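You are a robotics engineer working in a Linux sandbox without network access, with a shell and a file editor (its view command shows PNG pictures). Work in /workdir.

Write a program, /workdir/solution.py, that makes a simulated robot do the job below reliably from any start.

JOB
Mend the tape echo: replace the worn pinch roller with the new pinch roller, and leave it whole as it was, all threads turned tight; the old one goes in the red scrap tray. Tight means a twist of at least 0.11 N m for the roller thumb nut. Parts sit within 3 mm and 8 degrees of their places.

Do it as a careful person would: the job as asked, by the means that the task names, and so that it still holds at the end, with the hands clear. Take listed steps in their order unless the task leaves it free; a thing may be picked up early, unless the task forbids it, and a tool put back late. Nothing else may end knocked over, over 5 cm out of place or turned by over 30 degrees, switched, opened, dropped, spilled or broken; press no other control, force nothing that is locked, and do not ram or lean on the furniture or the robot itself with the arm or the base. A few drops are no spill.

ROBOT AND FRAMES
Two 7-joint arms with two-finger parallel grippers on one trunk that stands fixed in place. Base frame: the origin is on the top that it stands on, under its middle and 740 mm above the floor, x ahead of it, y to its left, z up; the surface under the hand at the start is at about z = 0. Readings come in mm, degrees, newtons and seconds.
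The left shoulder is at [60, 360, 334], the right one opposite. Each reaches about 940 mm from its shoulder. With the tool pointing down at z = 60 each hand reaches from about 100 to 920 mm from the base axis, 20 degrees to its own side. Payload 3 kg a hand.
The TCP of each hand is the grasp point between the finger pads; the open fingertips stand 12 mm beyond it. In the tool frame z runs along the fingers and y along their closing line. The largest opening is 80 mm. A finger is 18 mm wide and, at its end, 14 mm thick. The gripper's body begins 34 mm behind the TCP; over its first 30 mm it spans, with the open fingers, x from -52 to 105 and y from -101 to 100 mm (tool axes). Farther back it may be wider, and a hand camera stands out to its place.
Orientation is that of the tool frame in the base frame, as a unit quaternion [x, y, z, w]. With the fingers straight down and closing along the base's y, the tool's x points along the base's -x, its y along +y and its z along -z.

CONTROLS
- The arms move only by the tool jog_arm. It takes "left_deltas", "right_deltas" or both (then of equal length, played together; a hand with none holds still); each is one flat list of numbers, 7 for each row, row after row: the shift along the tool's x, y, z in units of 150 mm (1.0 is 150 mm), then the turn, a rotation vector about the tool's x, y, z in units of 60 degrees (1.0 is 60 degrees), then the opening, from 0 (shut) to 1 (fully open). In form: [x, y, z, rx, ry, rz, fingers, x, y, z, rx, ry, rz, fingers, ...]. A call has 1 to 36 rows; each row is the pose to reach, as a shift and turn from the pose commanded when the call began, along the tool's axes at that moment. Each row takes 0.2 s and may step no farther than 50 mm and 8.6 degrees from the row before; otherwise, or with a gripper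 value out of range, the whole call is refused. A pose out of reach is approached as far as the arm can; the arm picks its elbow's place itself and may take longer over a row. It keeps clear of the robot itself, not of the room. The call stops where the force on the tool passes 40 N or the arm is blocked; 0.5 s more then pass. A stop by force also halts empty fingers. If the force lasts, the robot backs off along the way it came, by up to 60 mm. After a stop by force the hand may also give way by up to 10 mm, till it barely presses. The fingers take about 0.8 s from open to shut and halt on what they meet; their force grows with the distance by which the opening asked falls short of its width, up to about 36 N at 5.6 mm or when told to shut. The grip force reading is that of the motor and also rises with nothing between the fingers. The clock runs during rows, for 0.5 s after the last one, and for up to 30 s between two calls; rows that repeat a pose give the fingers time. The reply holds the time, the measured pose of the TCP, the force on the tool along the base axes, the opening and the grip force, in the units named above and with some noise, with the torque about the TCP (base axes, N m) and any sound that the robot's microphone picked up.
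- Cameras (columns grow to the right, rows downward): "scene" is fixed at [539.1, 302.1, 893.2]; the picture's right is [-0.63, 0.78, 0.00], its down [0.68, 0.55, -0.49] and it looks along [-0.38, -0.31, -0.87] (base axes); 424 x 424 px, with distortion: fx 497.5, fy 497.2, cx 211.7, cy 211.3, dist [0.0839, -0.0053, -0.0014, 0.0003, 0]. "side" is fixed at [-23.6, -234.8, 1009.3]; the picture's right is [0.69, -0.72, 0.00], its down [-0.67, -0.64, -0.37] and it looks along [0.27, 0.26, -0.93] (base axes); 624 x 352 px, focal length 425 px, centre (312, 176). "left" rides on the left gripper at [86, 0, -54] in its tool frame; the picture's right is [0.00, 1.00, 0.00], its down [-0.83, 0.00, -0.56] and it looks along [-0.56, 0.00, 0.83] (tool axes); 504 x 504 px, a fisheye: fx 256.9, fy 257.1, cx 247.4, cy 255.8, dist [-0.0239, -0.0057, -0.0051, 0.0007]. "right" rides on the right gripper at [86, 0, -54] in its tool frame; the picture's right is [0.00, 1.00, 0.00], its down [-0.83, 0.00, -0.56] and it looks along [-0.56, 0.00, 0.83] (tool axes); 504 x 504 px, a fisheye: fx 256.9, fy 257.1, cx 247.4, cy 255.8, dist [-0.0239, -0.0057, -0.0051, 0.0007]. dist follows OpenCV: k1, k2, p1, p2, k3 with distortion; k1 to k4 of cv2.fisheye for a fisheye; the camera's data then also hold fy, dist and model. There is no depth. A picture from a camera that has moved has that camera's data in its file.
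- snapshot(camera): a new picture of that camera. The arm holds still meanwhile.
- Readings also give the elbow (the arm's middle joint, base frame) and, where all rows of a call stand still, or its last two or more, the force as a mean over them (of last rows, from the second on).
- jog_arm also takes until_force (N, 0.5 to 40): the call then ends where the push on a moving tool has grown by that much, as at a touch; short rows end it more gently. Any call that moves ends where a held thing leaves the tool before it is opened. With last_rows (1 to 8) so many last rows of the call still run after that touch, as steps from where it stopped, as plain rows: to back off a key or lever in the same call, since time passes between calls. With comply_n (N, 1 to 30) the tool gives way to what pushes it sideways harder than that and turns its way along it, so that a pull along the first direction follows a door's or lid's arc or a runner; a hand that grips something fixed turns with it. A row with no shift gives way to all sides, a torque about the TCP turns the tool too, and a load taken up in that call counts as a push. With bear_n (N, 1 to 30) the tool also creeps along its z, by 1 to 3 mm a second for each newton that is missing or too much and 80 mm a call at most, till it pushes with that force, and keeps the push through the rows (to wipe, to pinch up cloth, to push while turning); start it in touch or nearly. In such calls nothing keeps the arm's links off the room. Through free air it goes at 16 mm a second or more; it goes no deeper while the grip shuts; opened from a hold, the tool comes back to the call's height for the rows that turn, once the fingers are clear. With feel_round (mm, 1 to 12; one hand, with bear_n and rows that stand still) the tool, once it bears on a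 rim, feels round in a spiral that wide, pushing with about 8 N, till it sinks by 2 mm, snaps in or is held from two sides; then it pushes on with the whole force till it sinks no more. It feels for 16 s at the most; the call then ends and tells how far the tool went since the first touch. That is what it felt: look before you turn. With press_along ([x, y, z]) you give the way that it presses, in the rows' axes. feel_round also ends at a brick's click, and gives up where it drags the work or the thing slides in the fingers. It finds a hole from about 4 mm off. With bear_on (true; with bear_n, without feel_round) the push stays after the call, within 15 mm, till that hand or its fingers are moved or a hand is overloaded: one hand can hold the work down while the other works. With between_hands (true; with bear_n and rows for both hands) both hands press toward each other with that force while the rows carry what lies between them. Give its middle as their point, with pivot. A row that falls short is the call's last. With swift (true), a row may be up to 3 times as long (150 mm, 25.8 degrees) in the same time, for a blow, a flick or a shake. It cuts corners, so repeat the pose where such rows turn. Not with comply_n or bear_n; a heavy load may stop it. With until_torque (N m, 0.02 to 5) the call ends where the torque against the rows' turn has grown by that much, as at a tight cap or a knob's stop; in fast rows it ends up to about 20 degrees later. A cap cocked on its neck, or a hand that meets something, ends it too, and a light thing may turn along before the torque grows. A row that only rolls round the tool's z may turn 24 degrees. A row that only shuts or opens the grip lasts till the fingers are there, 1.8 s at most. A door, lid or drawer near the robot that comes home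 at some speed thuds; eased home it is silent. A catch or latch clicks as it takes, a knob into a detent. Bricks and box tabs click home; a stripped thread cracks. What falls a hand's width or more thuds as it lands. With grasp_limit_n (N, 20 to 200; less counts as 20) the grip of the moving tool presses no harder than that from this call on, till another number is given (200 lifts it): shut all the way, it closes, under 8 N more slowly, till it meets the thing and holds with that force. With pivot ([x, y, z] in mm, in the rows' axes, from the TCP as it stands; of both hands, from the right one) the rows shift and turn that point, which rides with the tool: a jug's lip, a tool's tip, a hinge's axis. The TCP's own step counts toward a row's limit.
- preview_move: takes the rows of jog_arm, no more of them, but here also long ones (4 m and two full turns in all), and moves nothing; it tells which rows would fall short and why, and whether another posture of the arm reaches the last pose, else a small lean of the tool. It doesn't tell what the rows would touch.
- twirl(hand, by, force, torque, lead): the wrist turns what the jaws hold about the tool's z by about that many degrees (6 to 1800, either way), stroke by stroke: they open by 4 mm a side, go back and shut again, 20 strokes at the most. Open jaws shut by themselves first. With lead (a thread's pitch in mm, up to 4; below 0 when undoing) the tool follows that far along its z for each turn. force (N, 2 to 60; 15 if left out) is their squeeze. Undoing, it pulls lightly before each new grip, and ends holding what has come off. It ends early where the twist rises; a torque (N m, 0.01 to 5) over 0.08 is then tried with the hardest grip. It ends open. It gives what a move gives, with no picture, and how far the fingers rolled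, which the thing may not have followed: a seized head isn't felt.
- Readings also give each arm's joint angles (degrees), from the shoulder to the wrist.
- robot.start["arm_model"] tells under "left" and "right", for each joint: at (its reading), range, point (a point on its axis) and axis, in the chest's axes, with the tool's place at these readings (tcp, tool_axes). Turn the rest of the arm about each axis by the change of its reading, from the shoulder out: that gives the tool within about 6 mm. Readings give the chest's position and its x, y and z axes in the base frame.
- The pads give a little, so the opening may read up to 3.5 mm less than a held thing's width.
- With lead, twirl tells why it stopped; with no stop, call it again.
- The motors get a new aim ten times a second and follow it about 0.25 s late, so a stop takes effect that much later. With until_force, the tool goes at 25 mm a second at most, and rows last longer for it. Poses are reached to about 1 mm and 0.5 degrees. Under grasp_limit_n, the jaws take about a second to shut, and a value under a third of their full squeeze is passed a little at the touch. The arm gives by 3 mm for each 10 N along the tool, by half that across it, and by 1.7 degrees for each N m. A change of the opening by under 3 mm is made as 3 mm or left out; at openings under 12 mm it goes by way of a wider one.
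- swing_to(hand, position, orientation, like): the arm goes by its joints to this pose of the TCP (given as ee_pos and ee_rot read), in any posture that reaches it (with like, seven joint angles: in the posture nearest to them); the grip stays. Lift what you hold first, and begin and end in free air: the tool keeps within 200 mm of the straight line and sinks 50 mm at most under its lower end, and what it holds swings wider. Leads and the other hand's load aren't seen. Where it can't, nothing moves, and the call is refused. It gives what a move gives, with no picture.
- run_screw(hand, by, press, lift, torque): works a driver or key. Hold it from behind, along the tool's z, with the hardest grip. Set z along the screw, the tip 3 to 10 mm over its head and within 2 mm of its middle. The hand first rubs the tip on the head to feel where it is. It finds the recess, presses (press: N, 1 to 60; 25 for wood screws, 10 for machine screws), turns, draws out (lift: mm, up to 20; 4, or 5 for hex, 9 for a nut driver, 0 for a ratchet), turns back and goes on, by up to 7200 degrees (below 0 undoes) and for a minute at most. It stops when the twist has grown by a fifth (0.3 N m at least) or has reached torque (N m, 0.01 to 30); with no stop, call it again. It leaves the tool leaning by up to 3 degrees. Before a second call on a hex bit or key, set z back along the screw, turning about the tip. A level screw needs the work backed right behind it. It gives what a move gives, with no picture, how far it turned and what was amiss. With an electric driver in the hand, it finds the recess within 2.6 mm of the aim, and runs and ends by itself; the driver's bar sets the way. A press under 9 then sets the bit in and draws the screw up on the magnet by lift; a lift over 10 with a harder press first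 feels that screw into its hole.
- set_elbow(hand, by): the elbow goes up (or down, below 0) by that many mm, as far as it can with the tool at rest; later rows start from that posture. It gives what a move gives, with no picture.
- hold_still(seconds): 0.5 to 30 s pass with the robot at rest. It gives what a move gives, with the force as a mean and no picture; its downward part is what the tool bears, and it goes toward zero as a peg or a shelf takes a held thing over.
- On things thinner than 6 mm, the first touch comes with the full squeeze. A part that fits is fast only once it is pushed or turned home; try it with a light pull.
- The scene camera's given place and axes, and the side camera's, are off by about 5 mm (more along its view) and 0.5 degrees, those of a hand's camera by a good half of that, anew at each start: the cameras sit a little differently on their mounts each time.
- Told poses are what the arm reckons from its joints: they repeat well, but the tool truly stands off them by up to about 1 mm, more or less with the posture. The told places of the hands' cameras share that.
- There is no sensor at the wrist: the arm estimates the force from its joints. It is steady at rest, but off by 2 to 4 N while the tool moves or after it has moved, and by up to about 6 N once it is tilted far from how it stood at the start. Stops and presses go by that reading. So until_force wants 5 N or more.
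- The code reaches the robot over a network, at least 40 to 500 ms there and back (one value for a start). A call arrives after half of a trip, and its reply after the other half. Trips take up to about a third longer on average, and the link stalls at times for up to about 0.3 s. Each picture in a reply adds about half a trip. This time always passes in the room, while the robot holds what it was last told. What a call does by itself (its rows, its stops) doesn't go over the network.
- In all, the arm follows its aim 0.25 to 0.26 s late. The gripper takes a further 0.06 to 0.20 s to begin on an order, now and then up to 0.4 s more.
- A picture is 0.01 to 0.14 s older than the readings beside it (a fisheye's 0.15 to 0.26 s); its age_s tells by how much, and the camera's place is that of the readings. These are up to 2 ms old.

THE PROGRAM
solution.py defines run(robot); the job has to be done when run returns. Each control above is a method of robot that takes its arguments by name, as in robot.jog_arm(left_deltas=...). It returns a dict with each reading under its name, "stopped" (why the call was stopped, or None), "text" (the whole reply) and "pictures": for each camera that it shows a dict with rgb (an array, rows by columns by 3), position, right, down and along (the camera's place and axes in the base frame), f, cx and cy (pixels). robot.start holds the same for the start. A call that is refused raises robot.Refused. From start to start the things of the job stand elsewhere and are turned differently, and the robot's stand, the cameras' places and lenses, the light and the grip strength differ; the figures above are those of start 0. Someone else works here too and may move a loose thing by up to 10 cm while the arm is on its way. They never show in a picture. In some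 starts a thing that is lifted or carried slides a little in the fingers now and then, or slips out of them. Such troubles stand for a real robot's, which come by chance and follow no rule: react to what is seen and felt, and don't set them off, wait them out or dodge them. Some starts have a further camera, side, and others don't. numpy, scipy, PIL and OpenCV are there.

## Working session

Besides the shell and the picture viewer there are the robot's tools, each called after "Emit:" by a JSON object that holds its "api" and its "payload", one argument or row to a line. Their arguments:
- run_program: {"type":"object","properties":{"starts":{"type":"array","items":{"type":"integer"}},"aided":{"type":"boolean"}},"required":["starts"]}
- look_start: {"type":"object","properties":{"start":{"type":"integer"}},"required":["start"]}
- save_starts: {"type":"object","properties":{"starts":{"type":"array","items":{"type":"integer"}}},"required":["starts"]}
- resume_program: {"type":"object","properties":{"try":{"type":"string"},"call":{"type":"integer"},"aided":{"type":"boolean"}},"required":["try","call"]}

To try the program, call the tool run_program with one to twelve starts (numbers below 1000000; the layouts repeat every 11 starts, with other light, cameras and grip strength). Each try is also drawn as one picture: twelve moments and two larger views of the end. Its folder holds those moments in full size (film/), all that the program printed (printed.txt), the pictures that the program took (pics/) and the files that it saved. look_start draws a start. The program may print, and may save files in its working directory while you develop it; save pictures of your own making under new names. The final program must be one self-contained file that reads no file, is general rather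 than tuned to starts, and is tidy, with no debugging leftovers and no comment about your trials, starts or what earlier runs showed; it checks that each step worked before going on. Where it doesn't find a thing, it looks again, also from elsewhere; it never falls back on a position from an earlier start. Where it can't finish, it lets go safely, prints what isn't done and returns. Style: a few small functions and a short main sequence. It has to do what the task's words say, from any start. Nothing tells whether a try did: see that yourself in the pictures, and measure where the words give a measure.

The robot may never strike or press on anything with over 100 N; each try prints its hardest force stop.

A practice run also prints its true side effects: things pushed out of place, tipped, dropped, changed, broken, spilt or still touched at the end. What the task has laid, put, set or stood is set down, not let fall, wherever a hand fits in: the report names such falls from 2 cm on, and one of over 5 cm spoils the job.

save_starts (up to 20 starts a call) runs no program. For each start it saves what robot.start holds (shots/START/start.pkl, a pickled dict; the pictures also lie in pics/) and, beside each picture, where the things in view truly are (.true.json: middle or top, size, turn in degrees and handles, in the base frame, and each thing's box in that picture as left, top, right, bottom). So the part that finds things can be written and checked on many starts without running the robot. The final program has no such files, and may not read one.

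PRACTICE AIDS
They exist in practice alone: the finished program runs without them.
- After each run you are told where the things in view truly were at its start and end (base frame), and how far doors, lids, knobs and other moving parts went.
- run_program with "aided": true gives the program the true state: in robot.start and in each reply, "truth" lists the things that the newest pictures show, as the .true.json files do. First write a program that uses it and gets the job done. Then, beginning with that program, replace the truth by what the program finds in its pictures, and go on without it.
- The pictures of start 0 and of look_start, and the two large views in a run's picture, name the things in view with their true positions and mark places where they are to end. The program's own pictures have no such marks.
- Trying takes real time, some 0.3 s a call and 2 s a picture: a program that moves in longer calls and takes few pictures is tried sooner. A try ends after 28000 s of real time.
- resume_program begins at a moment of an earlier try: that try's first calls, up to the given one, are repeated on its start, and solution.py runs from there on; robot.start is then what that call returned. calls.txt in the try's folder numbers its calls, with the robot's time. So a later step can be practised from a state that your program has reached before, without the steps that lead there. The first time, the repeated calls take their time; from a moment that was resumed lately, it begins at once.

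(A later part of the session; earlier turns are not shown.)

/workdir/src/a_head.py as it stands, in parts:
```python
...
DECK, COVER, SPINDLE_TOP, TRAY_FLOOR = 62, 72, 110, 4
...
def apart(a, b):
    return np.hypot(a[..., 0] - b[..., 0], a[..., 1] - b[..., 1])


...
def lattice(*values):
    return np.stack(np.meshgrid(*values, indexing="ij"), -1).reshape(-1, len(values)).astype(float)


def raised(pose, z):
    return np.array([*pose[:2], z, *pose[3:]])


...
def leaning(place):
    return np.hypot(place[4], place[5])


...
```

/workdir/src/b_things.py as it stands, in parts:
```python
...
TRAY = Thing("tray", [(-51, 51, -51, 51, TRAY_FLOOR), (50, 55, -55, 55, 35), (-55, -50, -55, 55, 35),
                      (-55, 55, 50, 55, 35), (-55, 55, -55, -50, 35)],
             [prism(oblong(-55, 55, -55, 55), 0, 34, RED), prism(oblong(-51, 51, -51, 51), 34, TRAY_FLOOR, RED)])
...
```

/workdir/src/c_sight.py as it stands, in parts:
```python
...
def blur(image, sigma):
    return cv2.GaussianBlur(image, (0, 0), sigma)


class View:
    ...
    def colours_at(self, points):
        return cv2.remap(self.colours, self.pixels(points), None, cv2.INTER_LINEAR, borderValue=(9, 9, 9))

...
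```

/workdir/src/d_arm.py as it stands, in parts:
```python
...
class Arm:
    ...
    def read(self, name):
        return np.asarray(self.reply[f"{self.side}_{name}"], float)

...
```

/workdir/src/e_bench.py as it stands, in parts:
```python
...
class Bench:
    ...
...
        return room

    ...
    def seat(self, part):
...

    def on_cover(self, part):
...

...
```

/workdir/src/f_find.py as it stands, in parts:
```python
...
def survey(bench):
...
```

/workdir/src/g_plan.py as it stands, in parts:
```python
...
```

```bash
        if self.read("finger_force") > 10:
            self.call("jog_arm", **self.rows([self.pose] * 10), bear_n=2, comply_n=3)

    def grip(self, opening):
        self.opening = opening
        self.follow([self.pose, self.pose])

    def holds(self, part):
        return self.opening == 0 and self.read("finger_force") > 10 and -4 < self.read("opening") - part.width < 2.5

    def can_follow(self, way):
        poses = filled([self.pose, *way], 30, 10)
        poses = poses[::-(len(poses) // 36 + 1)][::-1]
        return "short" not in self.robot.preview_move(**self.rows(poses))["text"]

    def strain(self, poses):
        """0 for an easy pose, growing toward the ends of the reach and the wrist's roll."""
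        along = tool_axes(poses).apply(UP)
        wrist = poses[:, :3] - 207 * along - self.shoulder
        depth = np.sum(wrist * along, axis=1)
        span = np.hypot(np.linalg.norm(wrist - depth[:, None] * along, axis=1) - 88, depth)
        roll = self.roll_sign * (poses[:, 3] - self.bearing(poses[0]))
        spare = np.minimum(roll - self.roll_range[0], self.roll_range[1] - roll)
        return excess((330 - span) / 80) + excess((span - 630) / 65) + excess((40 - spare) / 25)

    def across(self, start, goal):
        """Closely spaced poses from start to goal, bent round the arm's own base."""
        poses = np.array([start, *filled([start, goal], 20, 7)])
        offset = poses[:, :2] - self.shoulder[:2]
        radius = np.linalg.norm(offset, axis=1)
        least = np.linspace(min(radius[0], 340), min(radius[-1], 340), len(poses))
        poses[:, :2] += offset * np.maximum(0, least / radius - 1)[:, None]
        return poses

    def lift_elbow(self):
        """The elbow wanders sideways over many moves, toward the walls and the trunk."""
        with suppress(self.robot.Refused):
            self.call("set_elbow", hand=self.side, by=300)

    def rest(self):
        """Stand high in front of the own shoulder, out of the other arm's way."""
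        if not self.resting:
            self.follow([raised(self.pose, max(self.pose[2], 340))])
            self.call("swing_to", hand=self.side, position=[340, 1.08 * self.shoulder[1], 620],
                      orientation=[0, 1, 0, 0], like=REST_POSTURE)
            self.resting = True

    def look(self):
        return View(self.robot.snapshot(camera=self.side)["pictures"][self.side], self.axes.apply(self.camera_shift))

    def calibrate(self):
        """At rest, learn from the open fingers in its picture how the camera sits on its mount."""
        tcp = np.array([*self.pose[:4], 0, 0])
        seeds = tcp + lattice(*[np.arange(-9, 10, 1.5)] * 3, [0], [0], [0])
        _, seen = match([self.look()], PADS, seeds, [1.5, 1.5, 1.5, 0, 0, 0])
        self.camera_shift = self.axes.inv().apply((tcp - seen)[:3])
E
cat > src/e_bench.py <<'E'


# ---------------------------------------------------------------- what is known of the table

class Bench:
    def __init__(self, robot):
        self.robot, self.arms = robot, [Arm(robot, "left"), Arm(robot, "right")]
        self.places, self.misses = {}, []
        self.fixtures = [(TRUNK, np.zeros(6))] + [(ARM_BASE, np.r_[arm.shoulder[:2], 0, 0, 0, 0]) for arm in self.arms]

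    def gaps(self, points, but):
        """For each box near the points: the height of its top, and how far beside it each point lies."""
        low, high = points.reshape(-1, 3).min(axis=0), points.reshape(-1, 3).max(axis=0)
        for thing, place in [*self.places.items(), *self.fixtures]:
            if thing is not but and apart(place, np.clip(place[:3], low, high)) < thing.size + 30:
                local = (points - place[:3]) @ attitude(place).as_matrix()
                for x0, x1, y0, y1, top in thing.boxes:
                    yield place[2] + top, apart(local, np.clip(local[..., :2], (x0, y0), (x1, y1)))

    def clearance(self, points, but=None, floor=0):
        """How far each point is from all that stands higher than the floor."""
        room = np.full(points.shape[:-1], 999.0)
        for top, gap in self.gaps(points, but):
            if top > floor + 1:
                room = np.minimum(room, np.hypot(gap, np.maximum(0, points[..., 2] - top)))
        return room

    def heights(self, points, but, margin=0, limit=99):
        """How high the things stand within a margin round each point."""
        heights = np.zeros(points.shape[:-1])
        for top, gap in self.gaps(points, but):
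            if top < limit:
                heights[(gap <= margin) & (heights < top)] = top
        return heights

    def seat(self, part):
        return beside(self.places[MACHINE], 6 if part is HOOD else 0, 0, part.seat)

    def on_cover(self, part):
        return beside(self.places[MACHINE], 83, ON_COVER[part], COVER)

    def on_spindle(self, place):
        return apart(place, self.places[MACHINE]) < 5 and place[2] > COVER

    def make_way_for(self, arm):
        for other in self.arms:
            if other is not arm:
                other.rest()


def hand_points(poses, opening, held=None):
    """For each pose, points on the fingers, the body, its two attachments, the wrist and the load."""
    pad = opening / 2
    load = [] if held is None else [held.width / 2] if held.round else [20, 40, 60]
    points = np.vstack([
        lattice([-9, 0, 9], [-pad - 14, -pad - 2, pad + 2, pad + 14], [11, 0]),
        lattice([-10, 10], [-pad - 21, pad + 21], [-15]), lattice([-11, 11], [-pad - 28, pad + 28], [-25]),
        lattice([-22, 22], np.linspace(-101, 101, 13), [-34, -50, -70, -110]),
        lattice([-52], [-16, 0, 16], [-42, -54, -66, -80]), lattice([-37], [-16, 16], [-42]),
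        lattice([50, 70, 88, 105], [-14, 14], [-49, -64, -78]),
        *[circle(radius, 16) + z * UP for radius, z in [(48, -110), (62, -170), (62, -240)]],
        *[circle(radius, 16) + held.grip * UP for radius in load]])
    return points @ tool_axes(poses).as_matrix().transpose(0, 2, 1) + poses[:, None, :3]


def way_between(bench, arm, start, goal, held=None):
    """Poses from over the start to over the goal: high when empty, low with a load."""
    poses = arm.across(start, goal)
    points = hand_points(poses, arm.opening, held)
    needed = poses[:, 2] + (bench.heights(points, held, PLAY, limit=300) + PLAY - points[..., 2]).max(axis=1)
    poses[:, 2] = np.maximum(maximum_filter1d(needed, 3), held.grip + 24 if held else np.maximum(poses[:, 2], TRAVEL))
    poses[0, 2] = max(poses[0, 2], start[2])
    return list(poses)


def travel(bench, arm, goal, held=None):
    """Go over everything in the way, to stand over the goal."""
    bench.make_way_for(arm)
    way = way_between(bench, arm, arm.pose, goal, held)
    return arm.follow(way[:1], step=15) and arm.follow(way[1:])
E
cat > src/f_find.py <<'E'


# ---------------------------------------------------------------- finding things

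def views_over_table(bench):
    left, right = bench.arms
    for arm, x, y in (left, 390, 300), (left, 390, 0), (right, 390, -300), (right, 260, -60), (right, 460, -520), (left, 280, 130):
        bench.make_way_for(arm)
        arm.follow([raised(arm.pose, max(arm.pose[2], 400)), np.array([x, y, 400, 0, -20])], step=40)
        yield arm.look()


def views_round(bench, arm, place):
    frame = np.array([*place[:3], arm.bearing(place), 0, 0])
    for x, y in (60, 70), (60, -70), (-60, 0), (180, 0), (60, 190), (60, -190):
        pose = np.array([*beside(frame, x, y, 200)[:4], -20])
        if arm.can_follow(way_between(bench, arm, arm.pose, pose)) and travel(bench, arm, pose):
            yield arm.look()
    yield from views_over_table(bench)


def recognise(thing, views, further, best_guess):
    """Take further views until the best guess is convincing; with more views, a weaker one will do."""
    while True:
        if len(views) > 1:
            score, place = best_guess()
            if score > 0.68 - 0.04 * len(views):
                return place
        views.append(next(further, None))
        if views[-1] is None:
            raise Trouble(f"the {thing.name} is nowhere to be seen")


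def strewn(bench, thing, about, reach, leans):
    """Random places round about, where the thing would rest on what is under it, leaning by the angles given."""
    chance = np.random.default_rng(0)
    places = about * [1, 1, 0, 1, 0, 0] + chance.normal(size=(len(leans), 6)) * [reach, reach, 0, 10 if thing is MACHINE else 90, 1, 1]
    downhill = np.cross(places[:, [4, 5, 5]], UP) / np.hypot(places[:, 4:5], places[:, 5:])
    places[:, 4:] = leans[:, None] * np.cross(UP, downhill)[:, :2]
    radius, cos, sin = thing.size / 1.35, np.cos(np.radians(leans)), np.sin(np.radians(leans))
    lowest = places[:, :3] + downhill * (radius * cos * (leans > 0))[:, None]
    places[:, 2] = bench.heights(lowest, thing) * bool(thing.width) + radius * sin + thing.height / 2 * (cos - 1)
    return places


def search(bench, arm, thing):
    """Look from several sides for a thing that has gone astray; a part may lean or lie on its side."""
    about, views = bench.places[thing], []
    shunned = bench.misses + [(1, middle(other, place)) for other, place in bench.places.items() if other.round and other is not thing]

    def best_guess():
        reach = 30 * len(views)
        flat = strewn(bench, thing, about, 1.5 * reach, np.zeros(30000))
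        if not thing.width:
            return match(views, thing, flat, [4, 4, 0, 2, 0, 0])
        seated = bench.seat(thing) + lattice([-3, 0, 3], [-3, 0, 3], [0, 6] if thing is NUT else [0], [0], [0], [0])
        score, place = match(views, thing, np.vstack([flat, seated]), [2, 2, 0, 4, 0, 0], shunned)
        tipped = strewn(bench, thing, about, reach, np.minimum(np.linspace(5, 130, 40000), 90))
        other_score, other = match(views, thing, tipped, [2, 2, 2, 4, 5, 5], shunned)
        return (other_score, other) if other_score > score + 0.06 else (score, place)

    bench.places[thing] = recognise(thing, views, views_round(bench, arm, about), best_guess)


def find(bench, arm, thing):
    """See where exactly a thing is, from where the hand stands; search if it isn't there."""
    place, span = bench.places[thing], range(-12, 13, 2)
    turn, lean = 0 if thing.round else 1.5, 3 if leaning(place) else 0
    seeds = place + lattice(span, span, [0], turn * np.arange(-4, 5, 2) if turn else [0], [0], [0])
    score, place = match([arm.look()], thing, seeds, [1.5, 1.5, 0, turn, lean, lean])
    if score > 0.42:
        bench.places[thing] = place
    else:
        search(bench, arm, thing)
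    return bench.places[thing]


def clutter(bench, views):
    """Places on a grid where no view shows the table's own colour and no known thing stands."""
    grid = lattice(np.arange(-10, 740, 10), np.arange(-800, 790, 10), [0]).reshape(75, -1, 3)
    tints = np.array([view.colours_at(grid)[..., :2] for view in views])
    table = np.median(tints[:, 10:50, 50:110], axis=(1, 2), keepdims=True)
    covered = (np.linalg.norm(tints - table, axis=3) > 0.25).all(axis=0) & (bench.clearance(grid) > 30)
    return [np.r_[point, 0, 0, 0] for point in grid[1::3, 1::3][blur(np.float32(covered), 1)[1::3, 1::3] > 0.3]]


def survey(bench):
    """Find all that matters from high above. The hood shows where the machine is."""
    for arm in bench.arms:
        arm.rest()
        arm.calibrate()
    further = views_over_table(bench)
    views = [next(further) for _ in range(3)]

    def locate(thing, seeds):
        bench.places[thing] = recognise(thing, views, further, lambda: match(views, thing, seeds, [4, 4, 0, 3, 0, 0]))

    for thing, z, step, yaws in ((HOOD, DECK, 12, range(-90, 90, 15)), (TRAY, 0, 12, range(0, 90, 15)),
                                 (NEW, 0, 5, [0]), (LEAFLET, 0, 12, range(-90, 91, 6))):
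        locate(thing, lattice(range(40, 700, step), range(-700, 700, step), [z], yaws, [0], [0]))
    locate(MACHINE, np.array([beside(bench.places[HOOD] + [0, 0, 0, turn, 0, 0], -6, 0, 0) for turn in (0, 180)]))
    bench.places.update({part: bench.seat(part) for part in (HOOD, NUT, WASHER, WORN)})
    bench.fixtures += [(CLUTTER, place) for place in clutter(bench, views)]
E
cat > src/g_plan.py <<'E'


# ---------------------------------------------------------------- choosing a hand and its way

Leg = namedtuple("Leg", "cost arm take give goal")
YAWS = np.arange(-300, 301, 4.0)


def grip_point(part, place, pitch):
    """Where the TCP goes to hold a part; with slanting fingers it stays a little higher."""
    offset = attitude(place).apply(UP) * (part.grip - part.height / 2)
    if part.round:
        offset = abs(offset) * UP
    cos, sin = np.cos(np.radians(pitch)), abs(np.sin(np.radians(pitch)))
    return middle(part, place) + offset + (12 * (cos - 1) + 10 * sin) * UP


def holding_poses(bench, arm, part, place, yaws, pitch):
    """The poses that hold the part at a place, and how awkward each is."""
    poses = lattice(*grip_point(part, place, pitch)[:, None], yaws, [pitch])
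    room = bench.clearance(hand_points(poses, part.width + PLAY), part, place[2]).min(axis=1)
    return poses, arm.strain(poses) + excess((20 - room) / 17) + 4 * (room < 0.5) + abs(pitch) / 70


def legs(bench, arm, part, goal):
    """Ways for a hand to bring the part to the goal. One that leans is swung as upright as may be."""
    place = bench.places[part]
    axis, tipped = attitude(place).apply(UP), leaning(place) > 8
    plumb = part is HOOD or bench.on_spindle(place) or bench.on_spindle(goal)
    pitches = range(-45, 46, 15) if tipped else [0] if plumb else range(-30, 16, 15)
    keep_turn = part is HOOD and not tipped
    turn = wrapped(goal[3] - place[3]) if keep_turn else 0
    turning = abs(YAWS[:, None] - YAWS) / (0.01 if keep_turn else 500)
    ends = [(holding_poses(bench, arm, part, place, YAWS, pitch), holding_poses(bench, arm, part, goal, YAWS + turn, pitch))
            for pitch in pitches]
    for i, j in np.ndindex(len(ends), len(ends)) if tipped else zip(range(len(ends)), range(len(ends))):
        (takes, taking), (gives, giving) = ends[i][0], ends[j][1]
        in_hand = tool_axes(takes).inv().apply(axis)
        lean = np.degrees(np.arccos(np.clip(tool_axes(gives[0]).apply(in_hand)[:, 2], -1, 1)))
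        taking = taking + (in_hand[:, 1] / 0.15) ** 2 + abs(YAWS - arm.pose[3]) / 3000
        costs = (taking + np.interp(lean, [0, 30, 60, 90, 110, 180], [0, 0.3, 2, 2, 3, 9]))[:, None] + giving + turning
        for some in np.array_split(np.arange(len(YAWS)), 15):
            g, t = np.unravel_index(costs.T[some].argmin(), (len(some), len(YAWS)))
            give = gives[some[g]]
            yield Leg(costs[t, some[g]], arm, takes[t], give, settled(part, goal, tool_axes(give).apply(in_hand[t])))


def settled(part, goal, axis):
    """How a part that is set down with its axis so will come to rest: on its foot or on its side."""
    if axis[2] > 0.55:
        return goal
    lean = 90 * np.cross(UP, axis)[:2] / np.hypot(*axis[:2])
    return np.array([*goal[:2], goal[2] + (part.width - part.height) / 2, 0, *lean])


def hood_stands(bench):
    """Bare spots of the table near the hood but away from the other work, with a cost each."""
    hood, spots = bench.places[HOOD], lattice(range(100, 640, 15), range(-700, 700, 15), [0])
    crowding = sum(excess((150 - apart(spots, bench.places[other])) / 30) for other in (NEW, TRAY))
    costs = apart(spots, hood) / 300 + crowding + excess((200 - spots[:, 0]) / 100) + 99 * (bench.clearance(spots, HOOD) < 80)
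    for _ in range(8):
        best = costs.argmin()
        yield costs[best], np.r_[spots[best], hood[3], 0, 0]
        costs[apart(spots, spots[best]) < 60] = 99


def goals_for(bench, part, aim):
    """Where the part may go next, with a cost each. The cover also serves to right a part, or to change hands."""
    place = bench.places[part]
    if part is HOOD:
        return [(0, bench.seat(HOOD))] if aim == "seat" and place[2] < 2 and leaning(place) < 8 else hood_stands(bench)
    if aim == "aside" or leaning(place) > 8:
        return [(0, bench.on_cover(part))]
    goal = bench.seat(part) if aim == "seat" else raised(bench.places[TRAY], TRAY_FLOOR)
    return [(0, goal)] + [(0.8, bench.on_cover(part))] * (apart(place, bench.on_cover(part)) > 15)


def next_leg(bench, part, aim):
    """The easiest leg toward the aim that an arm can really follow."""
    choices = [leg._replace(cost=leg.cost + cost + 0.2 * arm.resting) for cost, goal in goals_for(bench, part, aim)
               for arm in bench.arms for leg in legs(bench, arm, part, goal)]
    for leg in sorted((leg for leg in choices if leg.cost < 12), key=lambda leg: leg.cost)[:60]:
        arm = leg.arm
        bench.make_way_for(arm)
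        arm.opening = part.width + PLAY
        if arm.can_follow([*way_between(bench, arm, arm.pose, leg.take), leg.take,
                           *way_between(bench, arm, leg.take, leg.give, part), leg.give]):
            return leg
    raise Trouble(f"no hand can move the {part.name}")


def arrived(bench, part, aim):
    place = bench.places[part]
    if part is HOOD and aim == "aside":
        goal, near = raised(place, 0), 1
    elif aim == "tray":
        goal, near = raised(bench.places[TRAY], TRAY_FLOOR), 35
    else:
        goal, near = (bench.seat(part), 6) if aim == "seat" else (bench.on_cover(part), 15)
    return apart(place, goal) < near and abs(place[2] - goal[2]) < 2 and leaning(place) < 8
E
cat > src/h_job.py <<'E'


# ---------------------------------------------------------------- handling the parts

def above(pose, part):
    return raised(pose, pose[2] - part.grip + part.height + 28)


def let_go(arm, part):
    arm.grip(part.width + PLAY)
    arm.follow([above(arm.pose, part)], step=10)
    arm.lift_elbow()


def take(bench, part, leg):
    """Look closely and grip the part. Gives the pose of the grip, or None if it has to be planned anew."""
    arm, expected = leg.arm, bench.places[part]
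    hover = above(leg.take, part)
    there = travel(bench, arm, leg.take) and arm.lower(hover)
    place = find(bench, arm, part)
    if not there or np.abs(place - expected)[:3].max() > 7 or np.abs(arm.pose - hover).max() > 5:
        return None
    pose = np.r_[grip_point(part, place, leg.take[4]), leg.take[3:]]
    arm.follow([raised(pose, arm.pose[2])])
    if arm.lower(pose) or arm.pose[2] < pose[2] + 5:
        arm.grip(0)
    if arm.holds(part):
        bench.misses = []
        return arm.pose
    let_go(arm, part)
    bench.misses.append((0.15, middle(part, place)))
    search(bench, arm, part)
    return None


def aimed(bench, arm, part, leg):
    """Look at what the part is to go onto, and move the pose of giving it along with that."""
    if leg.goal[2] < TRAY_FLOOR or part is HOOD and leg.goal[2] != DECK:
        return leg.give
    base = MACHINE if leg.goal[2] >= DECK else TRAY
    before, after = bench.places[base], find(bench, arm, base)
    x, y, _ = attitude(before).inv().apply(leg.give[:3] - before[:3])
    return np.r_[beside(after, x, y, leg.give[2])[:3], leg.give[3] + wrapped(after[3] - before[3], 90), leg.give[4]]


def set_down(arm, part, pose):
    arm.lower(raised(pose, pose[2] - 3), step=2.5, force=6)
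    return arm.holds(part) and arm.pose[2] < pose[2] + 9


def slide_on(arm, part, pose):
    """Lower the part onto the spindle; if it stands on the tip, feel for the bore."""
    set_down(arm, part, pose)
    if arm.holds(part) and arm.pose[2] > SPINDLE_TOP + part.grip - 1.2:
        arm.press(8, feel_round=4)
    return arm.holds(part) and arm.pose[2] < pose[2] + 8 and apart(arm.pose, pose) < 7


def snap_on(arm, part, pose):
    """Press the hood home over its plate till it clicks, trying it a little turned if need be."""
    for turn in (0, 2.5, -2.5):
        arm.heard = ""
        set_down(arm, part, pose + [0, 0, 0, turn, 0])
        if arm.holds(part):
            arm.press(30, comply_n=3)
        if "snap" in arm.heard or not arm.holds(part):
            break
        arm.follow([raised(pose, pose[2] + 14)], step=8)
    return "snap" in arm.heard and arm.holds(part)


def unscrew(arm):
    if not any("come off" in arm.call("twirl", hand=arm.side, by=-1800, lead=-LEAD, force=30) for _ in range(6)):
        raise Trouble("the thumb nut does not come off")


def screw_tight(arm, seated):
    """Run the nut down to its seat, and try that it takes the torque without turning on."""
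    def tighten(by):
        return "twist" in arm.call("twirl", hand=arm.side, by=by, lead=LEAD, force=20, torque=TIGHT)

    return (any(tighten(1800) for _ in range(4)) and arm.pose[2] < seated[2] + 3
            and any(tighten(40) and abs(arm.reply["fingers rolled"]) < 4 for _ in range(4)))


def put(bench, part, leg):
    """Carry the held part to the leg's goal and fit it there; False if that fails."""
    arm = leg.arm
    if not (travel(bench, arm, leg.give, part) and arm.holds(part)):
        return False
    pose = aimed(bench, arm, part, leg)
    fit = slide_on if bench.on_spindle(leg.goal) else snap_on if leg.goal[2] == DECK else set_down
    if not (travel(bench, arm, pose, part) and fit(arm, part, pose)):
        return False
    if part is NUT and fit is slide_on:
        if arm.pose[2] < pose[2] + 2:
            bench.places[NUT][4] = 180
            return False
        return screw_tight(arm, pose)
    return True


def bring(bench, part, aim):
    """Move a part until it has been put at its aim and is seen there, wherever it gets to meanwhile."""
    for _ in range(16):
        leg = next_leg(bench, part, aim)
        arm, taken = leg.arm, take(bench, part, leg)
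        if taken is None:
            continue
        if part is NUT and bench.on_spindle(bench.places[NUT]):
            unscrew(arm)
        done = put(bench, part, leg)
        back = not done and arm.holds(part) and travel(bench, arm, taken, part) and set_down(arm, part, taken)
        if arm.holds(part) and not (done or back):
            raise Trouble(f"the {part.name} can't be set down")
        if not back:
            bench.places[part] = np.r_[arm.pose[:2], leg.goal[2:]]
        let_go(arm, part)
        (find if done or back else search)(bench, arm, part)
        if done and arrived(bench, part, aim):
            return
    raise Trouble(f"the {part.name} does not get to its place")


def clear_hands(bench):
    """Set down whatever is still held, and go to rest."""
    for arm in bench.arms:
        if arm.opening == 0 and arm.read("opening") > 10:
            arm.lower(raised(arm.pose, 10), step=2.5, force=6)
            arm.grip(arm.read("opening") + PLAY)
        arm.rest()


def run(robot):
    bench = Bench(robot)
    steps = [("hood off", HOOD, "aside"), ("thumb nut off", NUT, "aside"), ("washer off", WASHER, "aside"),
             ("worn roller into the tray", WORN, "tray"), ("new roller on", NEW, "seat"),
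             ("washer on", WASHER, "seat"), ("thumb nut on and tight", NUT, "seat"), ("hood on", HOOD, "seat")]
    try:
        survey(bench)
        while steps:
            bring(bench, *steps[0][1:])
            steps.pop(0)
    except (Trouble, robot.Refused) as why:
        print(f"Stopped: {why}. Not done: {', '.join(step[0] for step in steps)}.")
    clear_hands(bench)
E
cat > mk.sh <<'E'
#!/bin/bash
# usage: mk.sh dev|final [extra file]
cd /workdir
case $1 in
 dev) cat src/[a-h]_*.py src/y_dev.py $2 > solution.py;;
 final) cat src/[a-h]_*.py > solution.py;;
esac
python -m py_compile solution.py && wc -l solution.py
E
python - <<'E'
s=open('/workdir/src/y_dev.py').read()
s=s.replace("_run = run\n",'''def _err(rb, thing, p):
    t = rb.truth.get({'tape echo': 'echo'}.get(thing.name, thing.name))
    if t is None: return ''
    if thing is TRAY: return 'err %s' % (np.r_[p[:2] - t['top'][:2], wrapped(p[3] - t['yaw'], 90)],)
    q = np.r_[t['centre'], t['yaw'] + 90, 0, 0].astype(float)
    if thing is MACHINE: q = beside(q, -24.5, -64.5, 0)
    elif thing is LEAFLET: q = beside(q, -96, 0, 0)
    else: q[2] -= thing.height / 2
    e = (p - q)[:4]; e[3] = 0 if thing.round else wrapped(e[3])
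    return 'err %s tilt %s%s' % (e, t['tilt'], '  <<<<' if np.abs(e[:3]).max() > 4 else '')
_match = match
def match(views, thing, seeds, spread, shunned=()):
    t = _time.process_time(); s, p = _match(views, thing, seeds, spread, shunned)
    log('      M', thing.name, len(views), 'views', len(seeds), 'score %.2f' % s, p, _err(_RB[0], thing, p) if _RB else '', '%.1fs' % (_time.process_time() - t))
    return s, p
_next_leg = next_leg
def next_leg(bench, part, aim):
    t = _time.process_time(); leg = _next_leg(bench, part, aim)
    log('   LEG', part.name, aim, leg.arm.side, 'cost %.2f' % leg.cost, leg.take, leg.give, leg.goal, '%.1fs' % (_time.process_time() - t))
    return leg
_find, _search = find, search
def find(bench, arm, thing):
    bench.robot.note = ('find', thing.name, bench.places[thing].copy(), bench.places[MACHINE].copy())
    return _find(bench, arm, thing)
def search(bench, arm, thing):
    bench.robot.note = ('search', thing.name, bench.places[thing].copy(), bench.places[MACHINE].copy(), {t.name: p.copy() for t, p in bench.places.items()})
    log('   SEARCH', thing.name, bench.places[thing])
    return _search(bench, arm, thing)
_RB = []
_run = run
''').replace("    try: _run(_Spy(robot))","    _RB.append(_Spy(robot))\n    try: _run(_RB[0])").replace("import pickle as _pk,","import time as _time, pickle as _pk,")
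s=s.replace("'follow', 'bring', '<genexpr>')","'follow', 'bring', '<genexpr>', '<listcomp>', 'look', 'recognise', 'locate')")
open('/workdir/src/y_dev.py','w').write(s)
E
./mk.sh dev
cat > tmp/fake.py <<'E'
import sys,json,glob,pickle,time,os
os.chdir('/workdir/tmp'); sys.path[:0]=['/workdir']
import viz
exec(open('/workdir/solution.py').read())
I=pickle.load(open('index.pkl','rb')); CAL=pickle.load(open('cal_c.pkl','rb'))
log=lambda *a:None
class Rb: Refused=Exception
ims=[]
for n in range(34,45):
    rs=[r for r in I if r['run']=='012_start%d'%n and r['note'] is None]
    rb=Rb(); rb.start=pickle.load(open(f'/workdir/shots/{n%11}/start.pkl','rb'))
    it=iter(rs)
    def look(s):
        r=next(it); return View(viz.rec(r['f'])['pic'],Rotation.from_quat(r['last']['ee_rot']).apply(CAL[r['run'],r['side']][0]))
    Arm.look=look; Arm.calibrate=lambda s:None
    Arm.follow=lambda s,way,**k:(setattr(s,'pose',way[-1]),setattr(s,'resting',False),True)[2] if len(way) else True
    Arm.can_follow=lambda s,way:True
    Arm.rest=lambda s:(setattr(s,'pose',np.array([340,1.08*s.shoulder[1],620,0,0.])),setattr(s,'resting',True))
    b=Bench(rb); t=time.time(); survey(b)
    print(n%11,'machine',b.places[MACHINE],'%.1f'%(time.time()-t),len(b.fixtures))
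    g=lattice(range(-100,760,4),range(-820,820,4),[0]).reshape(215,-1,3); H=b.heights(g,None,limit=1000)
    im=cv2.applyColorMap(np.uint8(np.clip(H*1.5,0,255)),cv2.COLORMAP_TURBO)
    for part,aim in ((HOOD,'aside'),(NUT,'aside'),(WASHER,'aside'),(WORN,'tray'),(NEW,'seat'),(WASHER,'seat'),(NUT,'seat'),(HOOD,'seat')):
        for k in range(3):
            t=time.time(); leg=next_leg(b,part,aim); t=time.time()-t
            w=np.array(way_between(b,leg.arm,leg.take,leg.give,part))
            if part in (HOOD,WORN,NEW) and not (part is HOOD and aim=='seat'): print('    ',part.name,leg.arm.side,'%.2f'%leg.cost,leg.take,leg.give,'%.1fs'%t,np.round(w[::2,2]-part.grip).astype(int))
            else: print('    ',part.name,leg.arm.side,'%.2f'%leg.cost,end=';' if part is not HOOD else '\n')
            b.places[part]=leg.goal; leg.arm.follow([leg.give])
            if aim=='aside' and part is HOOD: cv2.circle(im,(int(leg.goal[1]+820)//4,int(leg.goal[0]+100)//4),12,(255,255,255))
            if arrived(b,part,aim): break
    ims.append(im)
cv2.imwrite('a.png',viz.grid(ims,3))
E
timeout 550 python tmp/fake.py
```

```text
845 solution.py
1 machine [241.6 -47.8   0.   15.4   0.    0. ] 12.5 409
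     hood left 0.83 [247.4 -46.2 137.   12.    0. ] [ 325. -190.   75.   12.    0.] 1.1s [127 127 127  82  76]
     thumb nut left 0.01;     washer left 0.19;Traceback (most recent call last):
  File "/workdir/tmp/fake.py", line 25, in <module>
    t=time.time(); leg=next_leg(b,part,aim); t=time.time()-t
                       ~~~~~~~~^^^^^^^^^^^^
  File "<string>", line 828, in next_leg
  File "<string>", line 601, in next_leg
  File "<string>", line 596, in goals_for
TypeError: can't multiply sequence by non-int of type 'numpy.bool'
```

```bash
cd /workdir; python - <<'E'
s=open('src/g_plan.py').read()
s=s.replace('''    goal = bench.seat(part) if aim == "seat" else raised(bench.places[TRAY], TRAY_FLOOR)
    return [(0, goal)] + [(0.8, bench.on_cover(part))] * (apart(place, bench.on_cover(part)) > 15)
''','''    goal = bench.seat(part) if aim == "seat" else raised(bench.places[TRAY], TRAY_FLOOR)
    return [(0, goal), (0.8, bench.on_cover(part))] if apart(place, bench.on_cover(part)) > 15 else [(0, goal)]
''')
open('src/g_plan.py','w').write(s)
E
./mk.sh dev; timeout 550 python tmp/fake.py
```

```text
845 solution.py
1 machine [241.6 -47.8   0.   15.4   0.    0. ] 11.5 409
     hood left 0.83 [247.4 -46.2 137.   12.    0. ] [ 325. -190.   75.   12.    0.] 1.1s [127 127 127  82  76]
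     thumb nut left 0.01;     washer left 0.19;     worn roller right 1.19 [241.6 -47.8  90.   32.    0. ] [273.1 336.8  18.   32.    0. ] 0.3s [124 124 106  94  94  94  86  83  49  49  49]
     new roller left 0.34 [ 205.1 -282.3   14.  -184.     0. ] [ 241.6  -47.8   90.  -184.     0. ] 0.8s [ 24  28  47  76  82 124 124]
     washer left 0.16;     thumb nut left 0.02;     hood left 0.08
2 machine [257.6  36.3   0.    6.3   0.    0. ] 12.7 453
     hood left 1.00 [263.5  37.  137.    8.    0. ] [ 295. -115.   75.    8.    0.] 1.1s [127 127 127 127  76]
     thumb nut right 0.22;     washer right 0.08;     worn roller right 0.83 [257.6  36.3  90.   28.    0. ] [324.1 189.6  86.   32.    0. ] 0.3s [124 124 106  94  94]
     worn roller right 1.05 [324.1 189.6  86.   44.    0. ] [249.7 376.3  18.   44.    0. ] 0.6s [91 94 94 83 49 49]
     new roller right 1.00 [117.8   6.9  14.   44.    0. ] [257.6  36.3  90.   28.    0. ] 0.6s [ 73  76  79 124 124]
     washer right 0.09;     thumb nut right 0.02;     hood left 0.48
3 machine [ 237.7 -145.5    0.   -28.4    0.     0. ] 12.1 342
     hood left 0.88 [ 243.  -148.4  137.   -32.     0. ] [ 220. -310.   75.  -32.    0.] 1.0s [127 127 127 106  76]
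     thumb nut left 0.01;     washer left 0.08;     worn roller left 0.83 [ 237.7 -145.5   90.   -28.     0. ] [379.7 -57.5  86.  -28.    0. ] 0.3s [124 124 106  94  94]
     worn roller right 0.65 [379.7 -57.5  86.   60.    0. ] [278.5 179.3  18.   60.    0. ] 0.6s [91 94 94 94 76 49 49 49]
     new roller right 0.90 [ 429.4 -325.    14.    60.     0. ] [379.7 -57.5  86.   60.    0. ] 0.7s [24 56 56 73 83 91 94 94]
     new roller left 0.23 [379.7 -57.5  86.    0.    0. ] [ 237.7 -145.5   90.    -4.     0. ] 0.1s [ 91  94  95 109 124]
     washer left 0.08;     thumb nut left 0.02;     hood left 0.12
4 machine [267.1  -0.7   0.   15.7   0.    0. ] 13.4 368
     hood right 0.69 [272.9   0.9 137.   16.    0. ] [ 385. -130.   75.   16.    0.] 1.0s [127 127 127 127  82  76]
     thumb nut right 0.02;     washer right 0.08;     worn roller right 0.83 [267.1  -0.7  90.   16.    0. ] [307.8 161.3  86.   16.    0. ] 0.3s [124 124 106  94  94]
     worn roller right 1.33 [307.8 161.3  88.2  32.   15. ] [253.9 389.8  20.2  32.   15. ] 0.6s [90 90 90 85 53 53 53]
     new roller left 2.01 [ 171.5 -267.8   17.4   -8.   -30. ] [307.8 161.3  89.4  -8.  -30. ] 0.7s [ 83  24  44  76  92  94 129 132 132 124 102  94]
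     new roller right 0.22 [307.8 161.3  86.   16.    0. ] [267.1  -0.7  90.   16.    0. ] 0.2s [ 91  94  94 121 124]
     washer right 0.09;     thumb nut right 0.02;     hood right 0.11
5 machine [200.4 -98.6   0.   -1.9   0.    0. ] 14.5 937Traceback (most recent call last):
  File "/workdir/tmp/fake.py", line 25, in <module>
    t=time.time(); leg=next_leg(b,part,aim); t=time.time()-t
                       ~~~~~~~~^^^^^^^^^^^^
  File "<string>", line 828, in next_leg
  File "<string>", line 610, in next_leg
Trouble: no hand can move the hood
```

View /workdir/tmp/a.png

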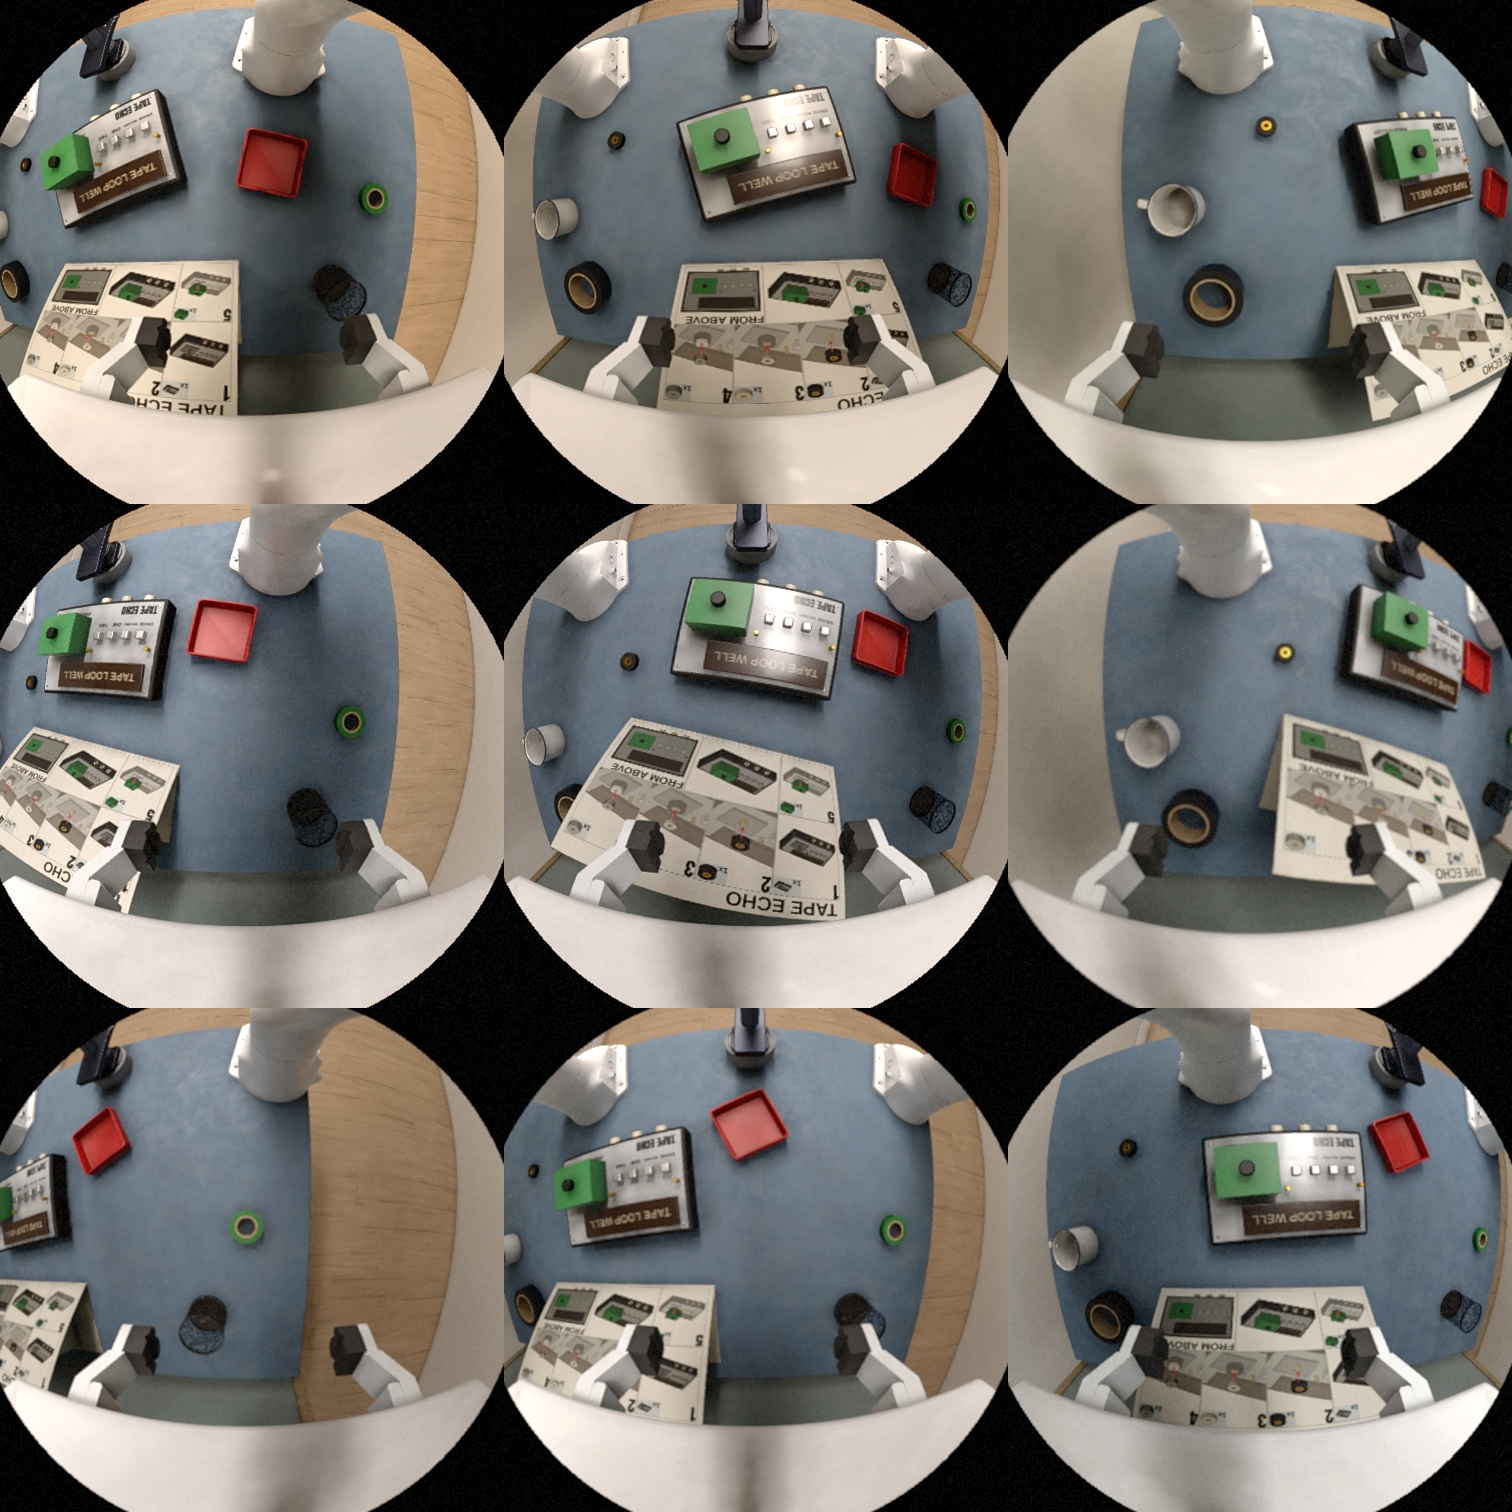

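```bash
cd /workdir; python - <<'E'
s=open('src/f_find.py').read()
i=s.index('def clutter('); j=s.index('def survey(')
s=s[:i]+'''def clutter(bench, views):
    """Places on a grid where no known thing stands, yet no view shows the table's colour, the commonest one."""
    grid = lattice(np.arange(-10, 740, 10), np.arange(-800, 790, 10), [0]).reshape(75, -1, 3)
    covered = bench.clearance(grid) > 30
    for view in views:
        tints = view.colours_at(grid)[..., :2]
        some = tints[5:55:2, 25:-25:2].reshape(-1, 2)
        table = some[(apart(some[:, None], some) < 0.12).sum(axis=1).argmax()]
        covered &= apart(tints, table) > 0.25
    return [np.r_[point, 0, 0, 0] for point in grid[1::3, 1::3][blur(np.float32(covered), 1)[1::3, 1::3] > 0.3]]


'''+s[j:]
open('src/f_find.py','w').write(s)
s=open('src/g_plan.py').read()
s=s.replace('''def legs(bench, arm, part, goal):''','''def legs(bench, arm, part, place, goal):''').replace('''    place = bench.places[part]
    axis, tipped''','''    axis, tipped''').replace("legs(bench, arm, part, goal)]","legs(bench, arm, part, bench.places[part], goal)]")
s=s.replace('''    return [(0, goal), (0.8, bench.on_cover(part))] if apart(place, bench.on_cover(part)) > 15 else [(0, goal)]
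''','''    if apart(place, cover) < 15:
        return [(0, goal)]
    return [(0, goal), (0.5 + min(leg.cost for arm in bench.arms for leg in legs(bench, arm, part, cover, goal)), cover)]
''').replace('''    if aim == "aside" or leaning(place) > 8:
        return [(0, bench.on_cover(part))]
''','''    cover = bench.on_cover(part)
    if aim == "aside" or leaning(place) > 8:
        return [(0, cover)]
''')
open('src/g_plan.py','w').write(s)
E
./mk.sh dev; timeout 550 python tmp/fake.py
```

```text
850 solution.py
1 machine [241.6 -47.8   0.   15.4   0.    0. ] 13.6 407
     hood left 0.83 [247.4 -46.2 137.   12.    0. ] [ 325. -190.   75.   12.    0.] 1.2s [127 127 127  82  76]
     thumb nut left 0.01;     washer left 0.19;     worn roller right 1.19 [241.6 -47.8  90.   32.    0. ] [273.1 336.8  18.   32.    0. ] 0.9s [124 124 106  94  94  94  86  83  49  49  49]
     new roller left 0.34 [ 205.1 -282.3   14.  -184.     0. ] [ 241.6  -47.8   90.  -184.     0. ] 1.0s [ 24  28  47  76  82 124 124]
     washer left 0.16;     thumb nut left 0.02;     hood left 0.08
2 machine [257.6  36.3   0.    6.3   0.    0. ] 12.8 454
     hood left 1.00 [263.5  37.  137.    8.    0. ] [ 295. -115.   75.    8.    0.] 1.1s [127 127 127 127  76]
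     thumb nut right 0.22;     washer right 0.08;     worn roller right 1.07 [257.6  36.3  90.   28.    0. ] [249.7 376.3  18.   44.    0. ] 0.9s [124 124  95  94  94  94  94  73  49  49]
     new roller right 1.00 [117.8   6.9  14.   44.    0. ] [257.6  36.3  90.   28.    0. ] 0.8s [ 73  76  79 124 124]
     washer right 0.09;     thumb nut right 0.02;     hood left 0.48
3 machine [ 237.7 -145.5    0.   -28.4    0.     0. ] 12.6 344
     hood left 0.88 [ 243.  -148.4  137.   -32.     0. ] [ 220. -310.   75.  -32.    0.] 1.1s [127 127 127 106  76]
     thumb nut left 0.01;     washer left 0.08;     worn roller left 0.98 [ 237.7 -145.5   90.   -28.     0. ] [379.7 -57.5  86.  -28.    0. ] 0.8s [124 124 106  94  94]
     worn roller right 0.65 [379.7 -57.5  86.   60.    0. ] [278.5 179.3  18.   60.    0. ] 0.6s [91 94 94 94 76 49 49 49]
     new roller right 0.63 [ 429.4 -325.    14.    60.     0. ] [379.7 -57.5  86.   60.    0. ] 0.7s [24 56 56 73 83 91 94 94]
     new roller left 0.23 [379.7 -57.5  86.    0.    0. ] [ 237.7 -145.5   90.    -4.     0. ] 0.1s [ 91  94  95 109 124]
     washer left 0.08;     thumb nut left 0.02;     hood left 0.12
4 machine [267.1  -0.7   0.   15.7   0.    0. ] 12.6 367
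     hood right 0.69 [272.9   0.9 137.   16.    0. ] [ 385. -130.   75.   16.    0.] 1.0s [127 127 127 127  82  76]
     thumb nut right 0.02;     washer right 0.08;     worn roller right 1.42 [267.1  -0.7  90.   32.    0. ] [253.9 389.8  18.   32.    0. ] 0.8s [124 124  94  94  94  94  94  73  49  49  49]
     new roller left 1.73 [ 171.5 -267.8   17.4   -8.   -30. ] [307.8 161.3  89.4  -8.  -30. ] 0.7s [ 83  24  44  76  92  94 129 132 132 124 102  94]
     new roller right 0.22 [307.8 161.3  86.   16.    0. ] [267.1  -0.7  90.   16.    0. ] 0.1s [ 91  94  94 121 124]
     washer right 0.09;     thumb nut right 0.02;     hood right 0.11
5 machine [200.4 -98.6   0.   -1.9   0.    0. ] 12.4 400
     hood left 1.49 [ 206.4  -98.8  137.  -180.     0. ] [ 220. -370.   75. -180.    0.] 1.2s [127 127 127  82  76  30  24  24]
     thumb nut left 0.01;     washer left 0.08;     worn roller left 1.08 [ 200.4  -98.6   90.  -160.     0. ] [ 288.2   43.6   86.  -156.     0. ] 0.8s [124 124 106  94  94]
     worn roller right 0.65 [288.2  43.6  86.   28.    0. ] [248.9 265.3  18.   28.    0. ] 0.6s [91 91 86 73 49 49 46]
     new roller left 1.12 [ 294.8 -244.3   14.  -236.     0. ] [ 200.4  -98.6   90.  -204.     0. ] 0.8s [ 37  76  82  83 124 124]
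     washer left 0.10;     thumb nut left 0.02;     hood left 0.31
6 machine [178.6 -46.    0.  -10.4   0.    0. ] 12.5 385
     hood left 1.68 [184.5 -47.1 137.  -12.    0. ] [415. 230.  75. -12.   0.] 1.2s [127 127 127  94  94  94  94  86  76  24]
     thumb nut left 0.01;     washer left 0.13;     worn roller left 1.47 [178.6 -46.   90.  -12.    0. ] [286.5  81.6  86.  -12.    0. ] 0.9s [124 124 106  94  94]
     worn roller right 0.66 [286.5  81.6  86.  124.    0. ] [208.4 254.4  18.  124.    0. ] 0.7s [86 94 94 94 73 49]
     new roller left 0.23 [ 248.9 -246.5   14.   -40.     0. ] [178.6 -46.   90.  -32.    0. ] 0.9s [ 28  37  73  79 106 124 124]
     washer left 0.12;     thumb nut left 0.02;     hood left 0.27
7 machine [ 277.7 -309.8    0.     4.7    0.     0. ] 13.4 373
     hood left 1.29 [ 283.7 -309.3  137.     4.     0. ] [340. -10.  75.   4.   0.] 1.1s [127 127 127  94  94  94  94  94  76]
     thumb nut left 0.01;     washer left 0.12;     worn roller left 0.47 [ 277.7 -309.8   90.   -16.     0. ] [187.1  -5.9  18.  -20.    0. ] 0.9s [124 124  94  94  94  76  76  73  49]
     new roller right 1.92 [ 207.1 -556.    17.4  -44.   -30. ] [ 348.4 -158.4   89.4  -28.   -30. ] 0.8s [ 24  24  24  24  76  86 105 106 106 102 102  94]
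     new roller left 0.22 [ 348.4 -158.4   86.     4.     0. ] [ 277.7 -309.8   90.     4.     0. ] 0.2s [ 91  94  94 121 124]
     washer left 0.12;     thumb nut left 0.01;     hood left 0.07
8 machine [224.8 -29.6   0.  -17.    0.    0. ] 12.9 361
     hood left 0.81 [230.5 -31.4 137.  -16.    0. ] [ 220. -190.   75.  -16.    0.] 1.1s [127 127 127 106  76]
     thumb nut left 0.01;     washer left 0.08;     worn roller right 0.96 [224.8 -29.6  90.    4.    0. ] [250.  323.4  18.    8.    0. ] 0.8s [124 124 121  94  94  91  76  73  49  49]
     new roller left 0.20 [ 382.7 -256.5   14.     0.     0. ] [224.8 -29.6  90.    0.    0. ] 0.8s [ 24  28  73  76  83 106 121 124]
     washer left 0.09;     thumb nut left 0.02;     hood left 0.08
9 machine [ 269.5 -214.5    0.     7.6    0.     0. ] 13.6 445
     hood left 1.32 [ 275.4 -213.7  137.     8.     0. ] [ 280. -370.   75.    8.    0.] 1.2s [127 127 127 127  76]
     thumb nut left 0.01;     washer left 0.12;     worn roller left 0.99 [ 269.5 -214.5   90.     8.     0. ] [332.5 -59.8  86.    8.    0. ] 0.8s [124 124 106  94  94]
     worn roller right 0.68 [332.5 -59.8  86.  132.    0. ] [ 93.4 148.5  18.  132.    0. ] 0.6s [86 94 94 94 73 31 49 73 49]
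     new roller left 0.53 [120.1 -72.3  14.    0.    0. ] [ 269.5 -214.5   90.     0.     0. ] 0.8s [ 24  76  76  82  91 124]
     washer left 0.12;     thumb nut left 0.02;     hood left 0.59
10 machine [ 287.5 -168.6    0.    22.     0.     0. ] 12.6 425
     hood left 0.89 [ 293.1 -166.4  137.    12.     0. ] [ 355. -310.   75.   12.    0.] 1.0s [127 127 127 106  76]
     thumb nut left 0.02;     washer left 0.13;     worn roller left 1.01 [ 287.5 -168.6   90.  -136.     0. ] [ 310.    -3.1   86.  -132.     0. ] 0.9s [124 124 106  94  94]
     worn roller right 0.67 [310.   -3.1  86.  124.    0. ] [197.8 191.   18.  124.    0. ] 0.6s [86 91 91 49 49 49 46]
     new roller left 0.95 [ 224.8 -383.2   14.  -192.     0. ] [ 287.5 -168.6   90.  -180.     0. ] 0.8s [ 24  28  73  79 121 124 124]
     washer left 0.10;     thumb nut left 0.02;     hood left 0.14
0 machine [ 170.2 -133.5    0.   -12.8    0.     0. ] 12.9 446
     hood left 1.27 [ 176.1 -134.8  137.   -12.     0. ] [ 415. -280.   75.  -12.    0.] 1.2s [127 127 127 109  86  76  24  24]
     thumb nut left 0.01;     washer left 0.12;     worn roller left 0.96 [ 170.2 -133.5   90.   -12.     0. ] [283.3 -10.5  86.  -12.    0. ] 0.9s [124 124 106  94  94]
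     worn roller right 0.64 [283.3 -10.5  86.   60.    0. ] [306.4 205.1  18.   60.    0. ] 0.6s [91 91 91 76 49 49 46]
     new roller left 0.48 [ 260.8 -287.1   14.  -228.     0. ] [ 170.2 -133.5   90.  -216.     0. ] 0.9s [ 73  76  83  83 124 124]
     washer left 0.10;     thumb nut left 0.02;     hood left 0.13
```

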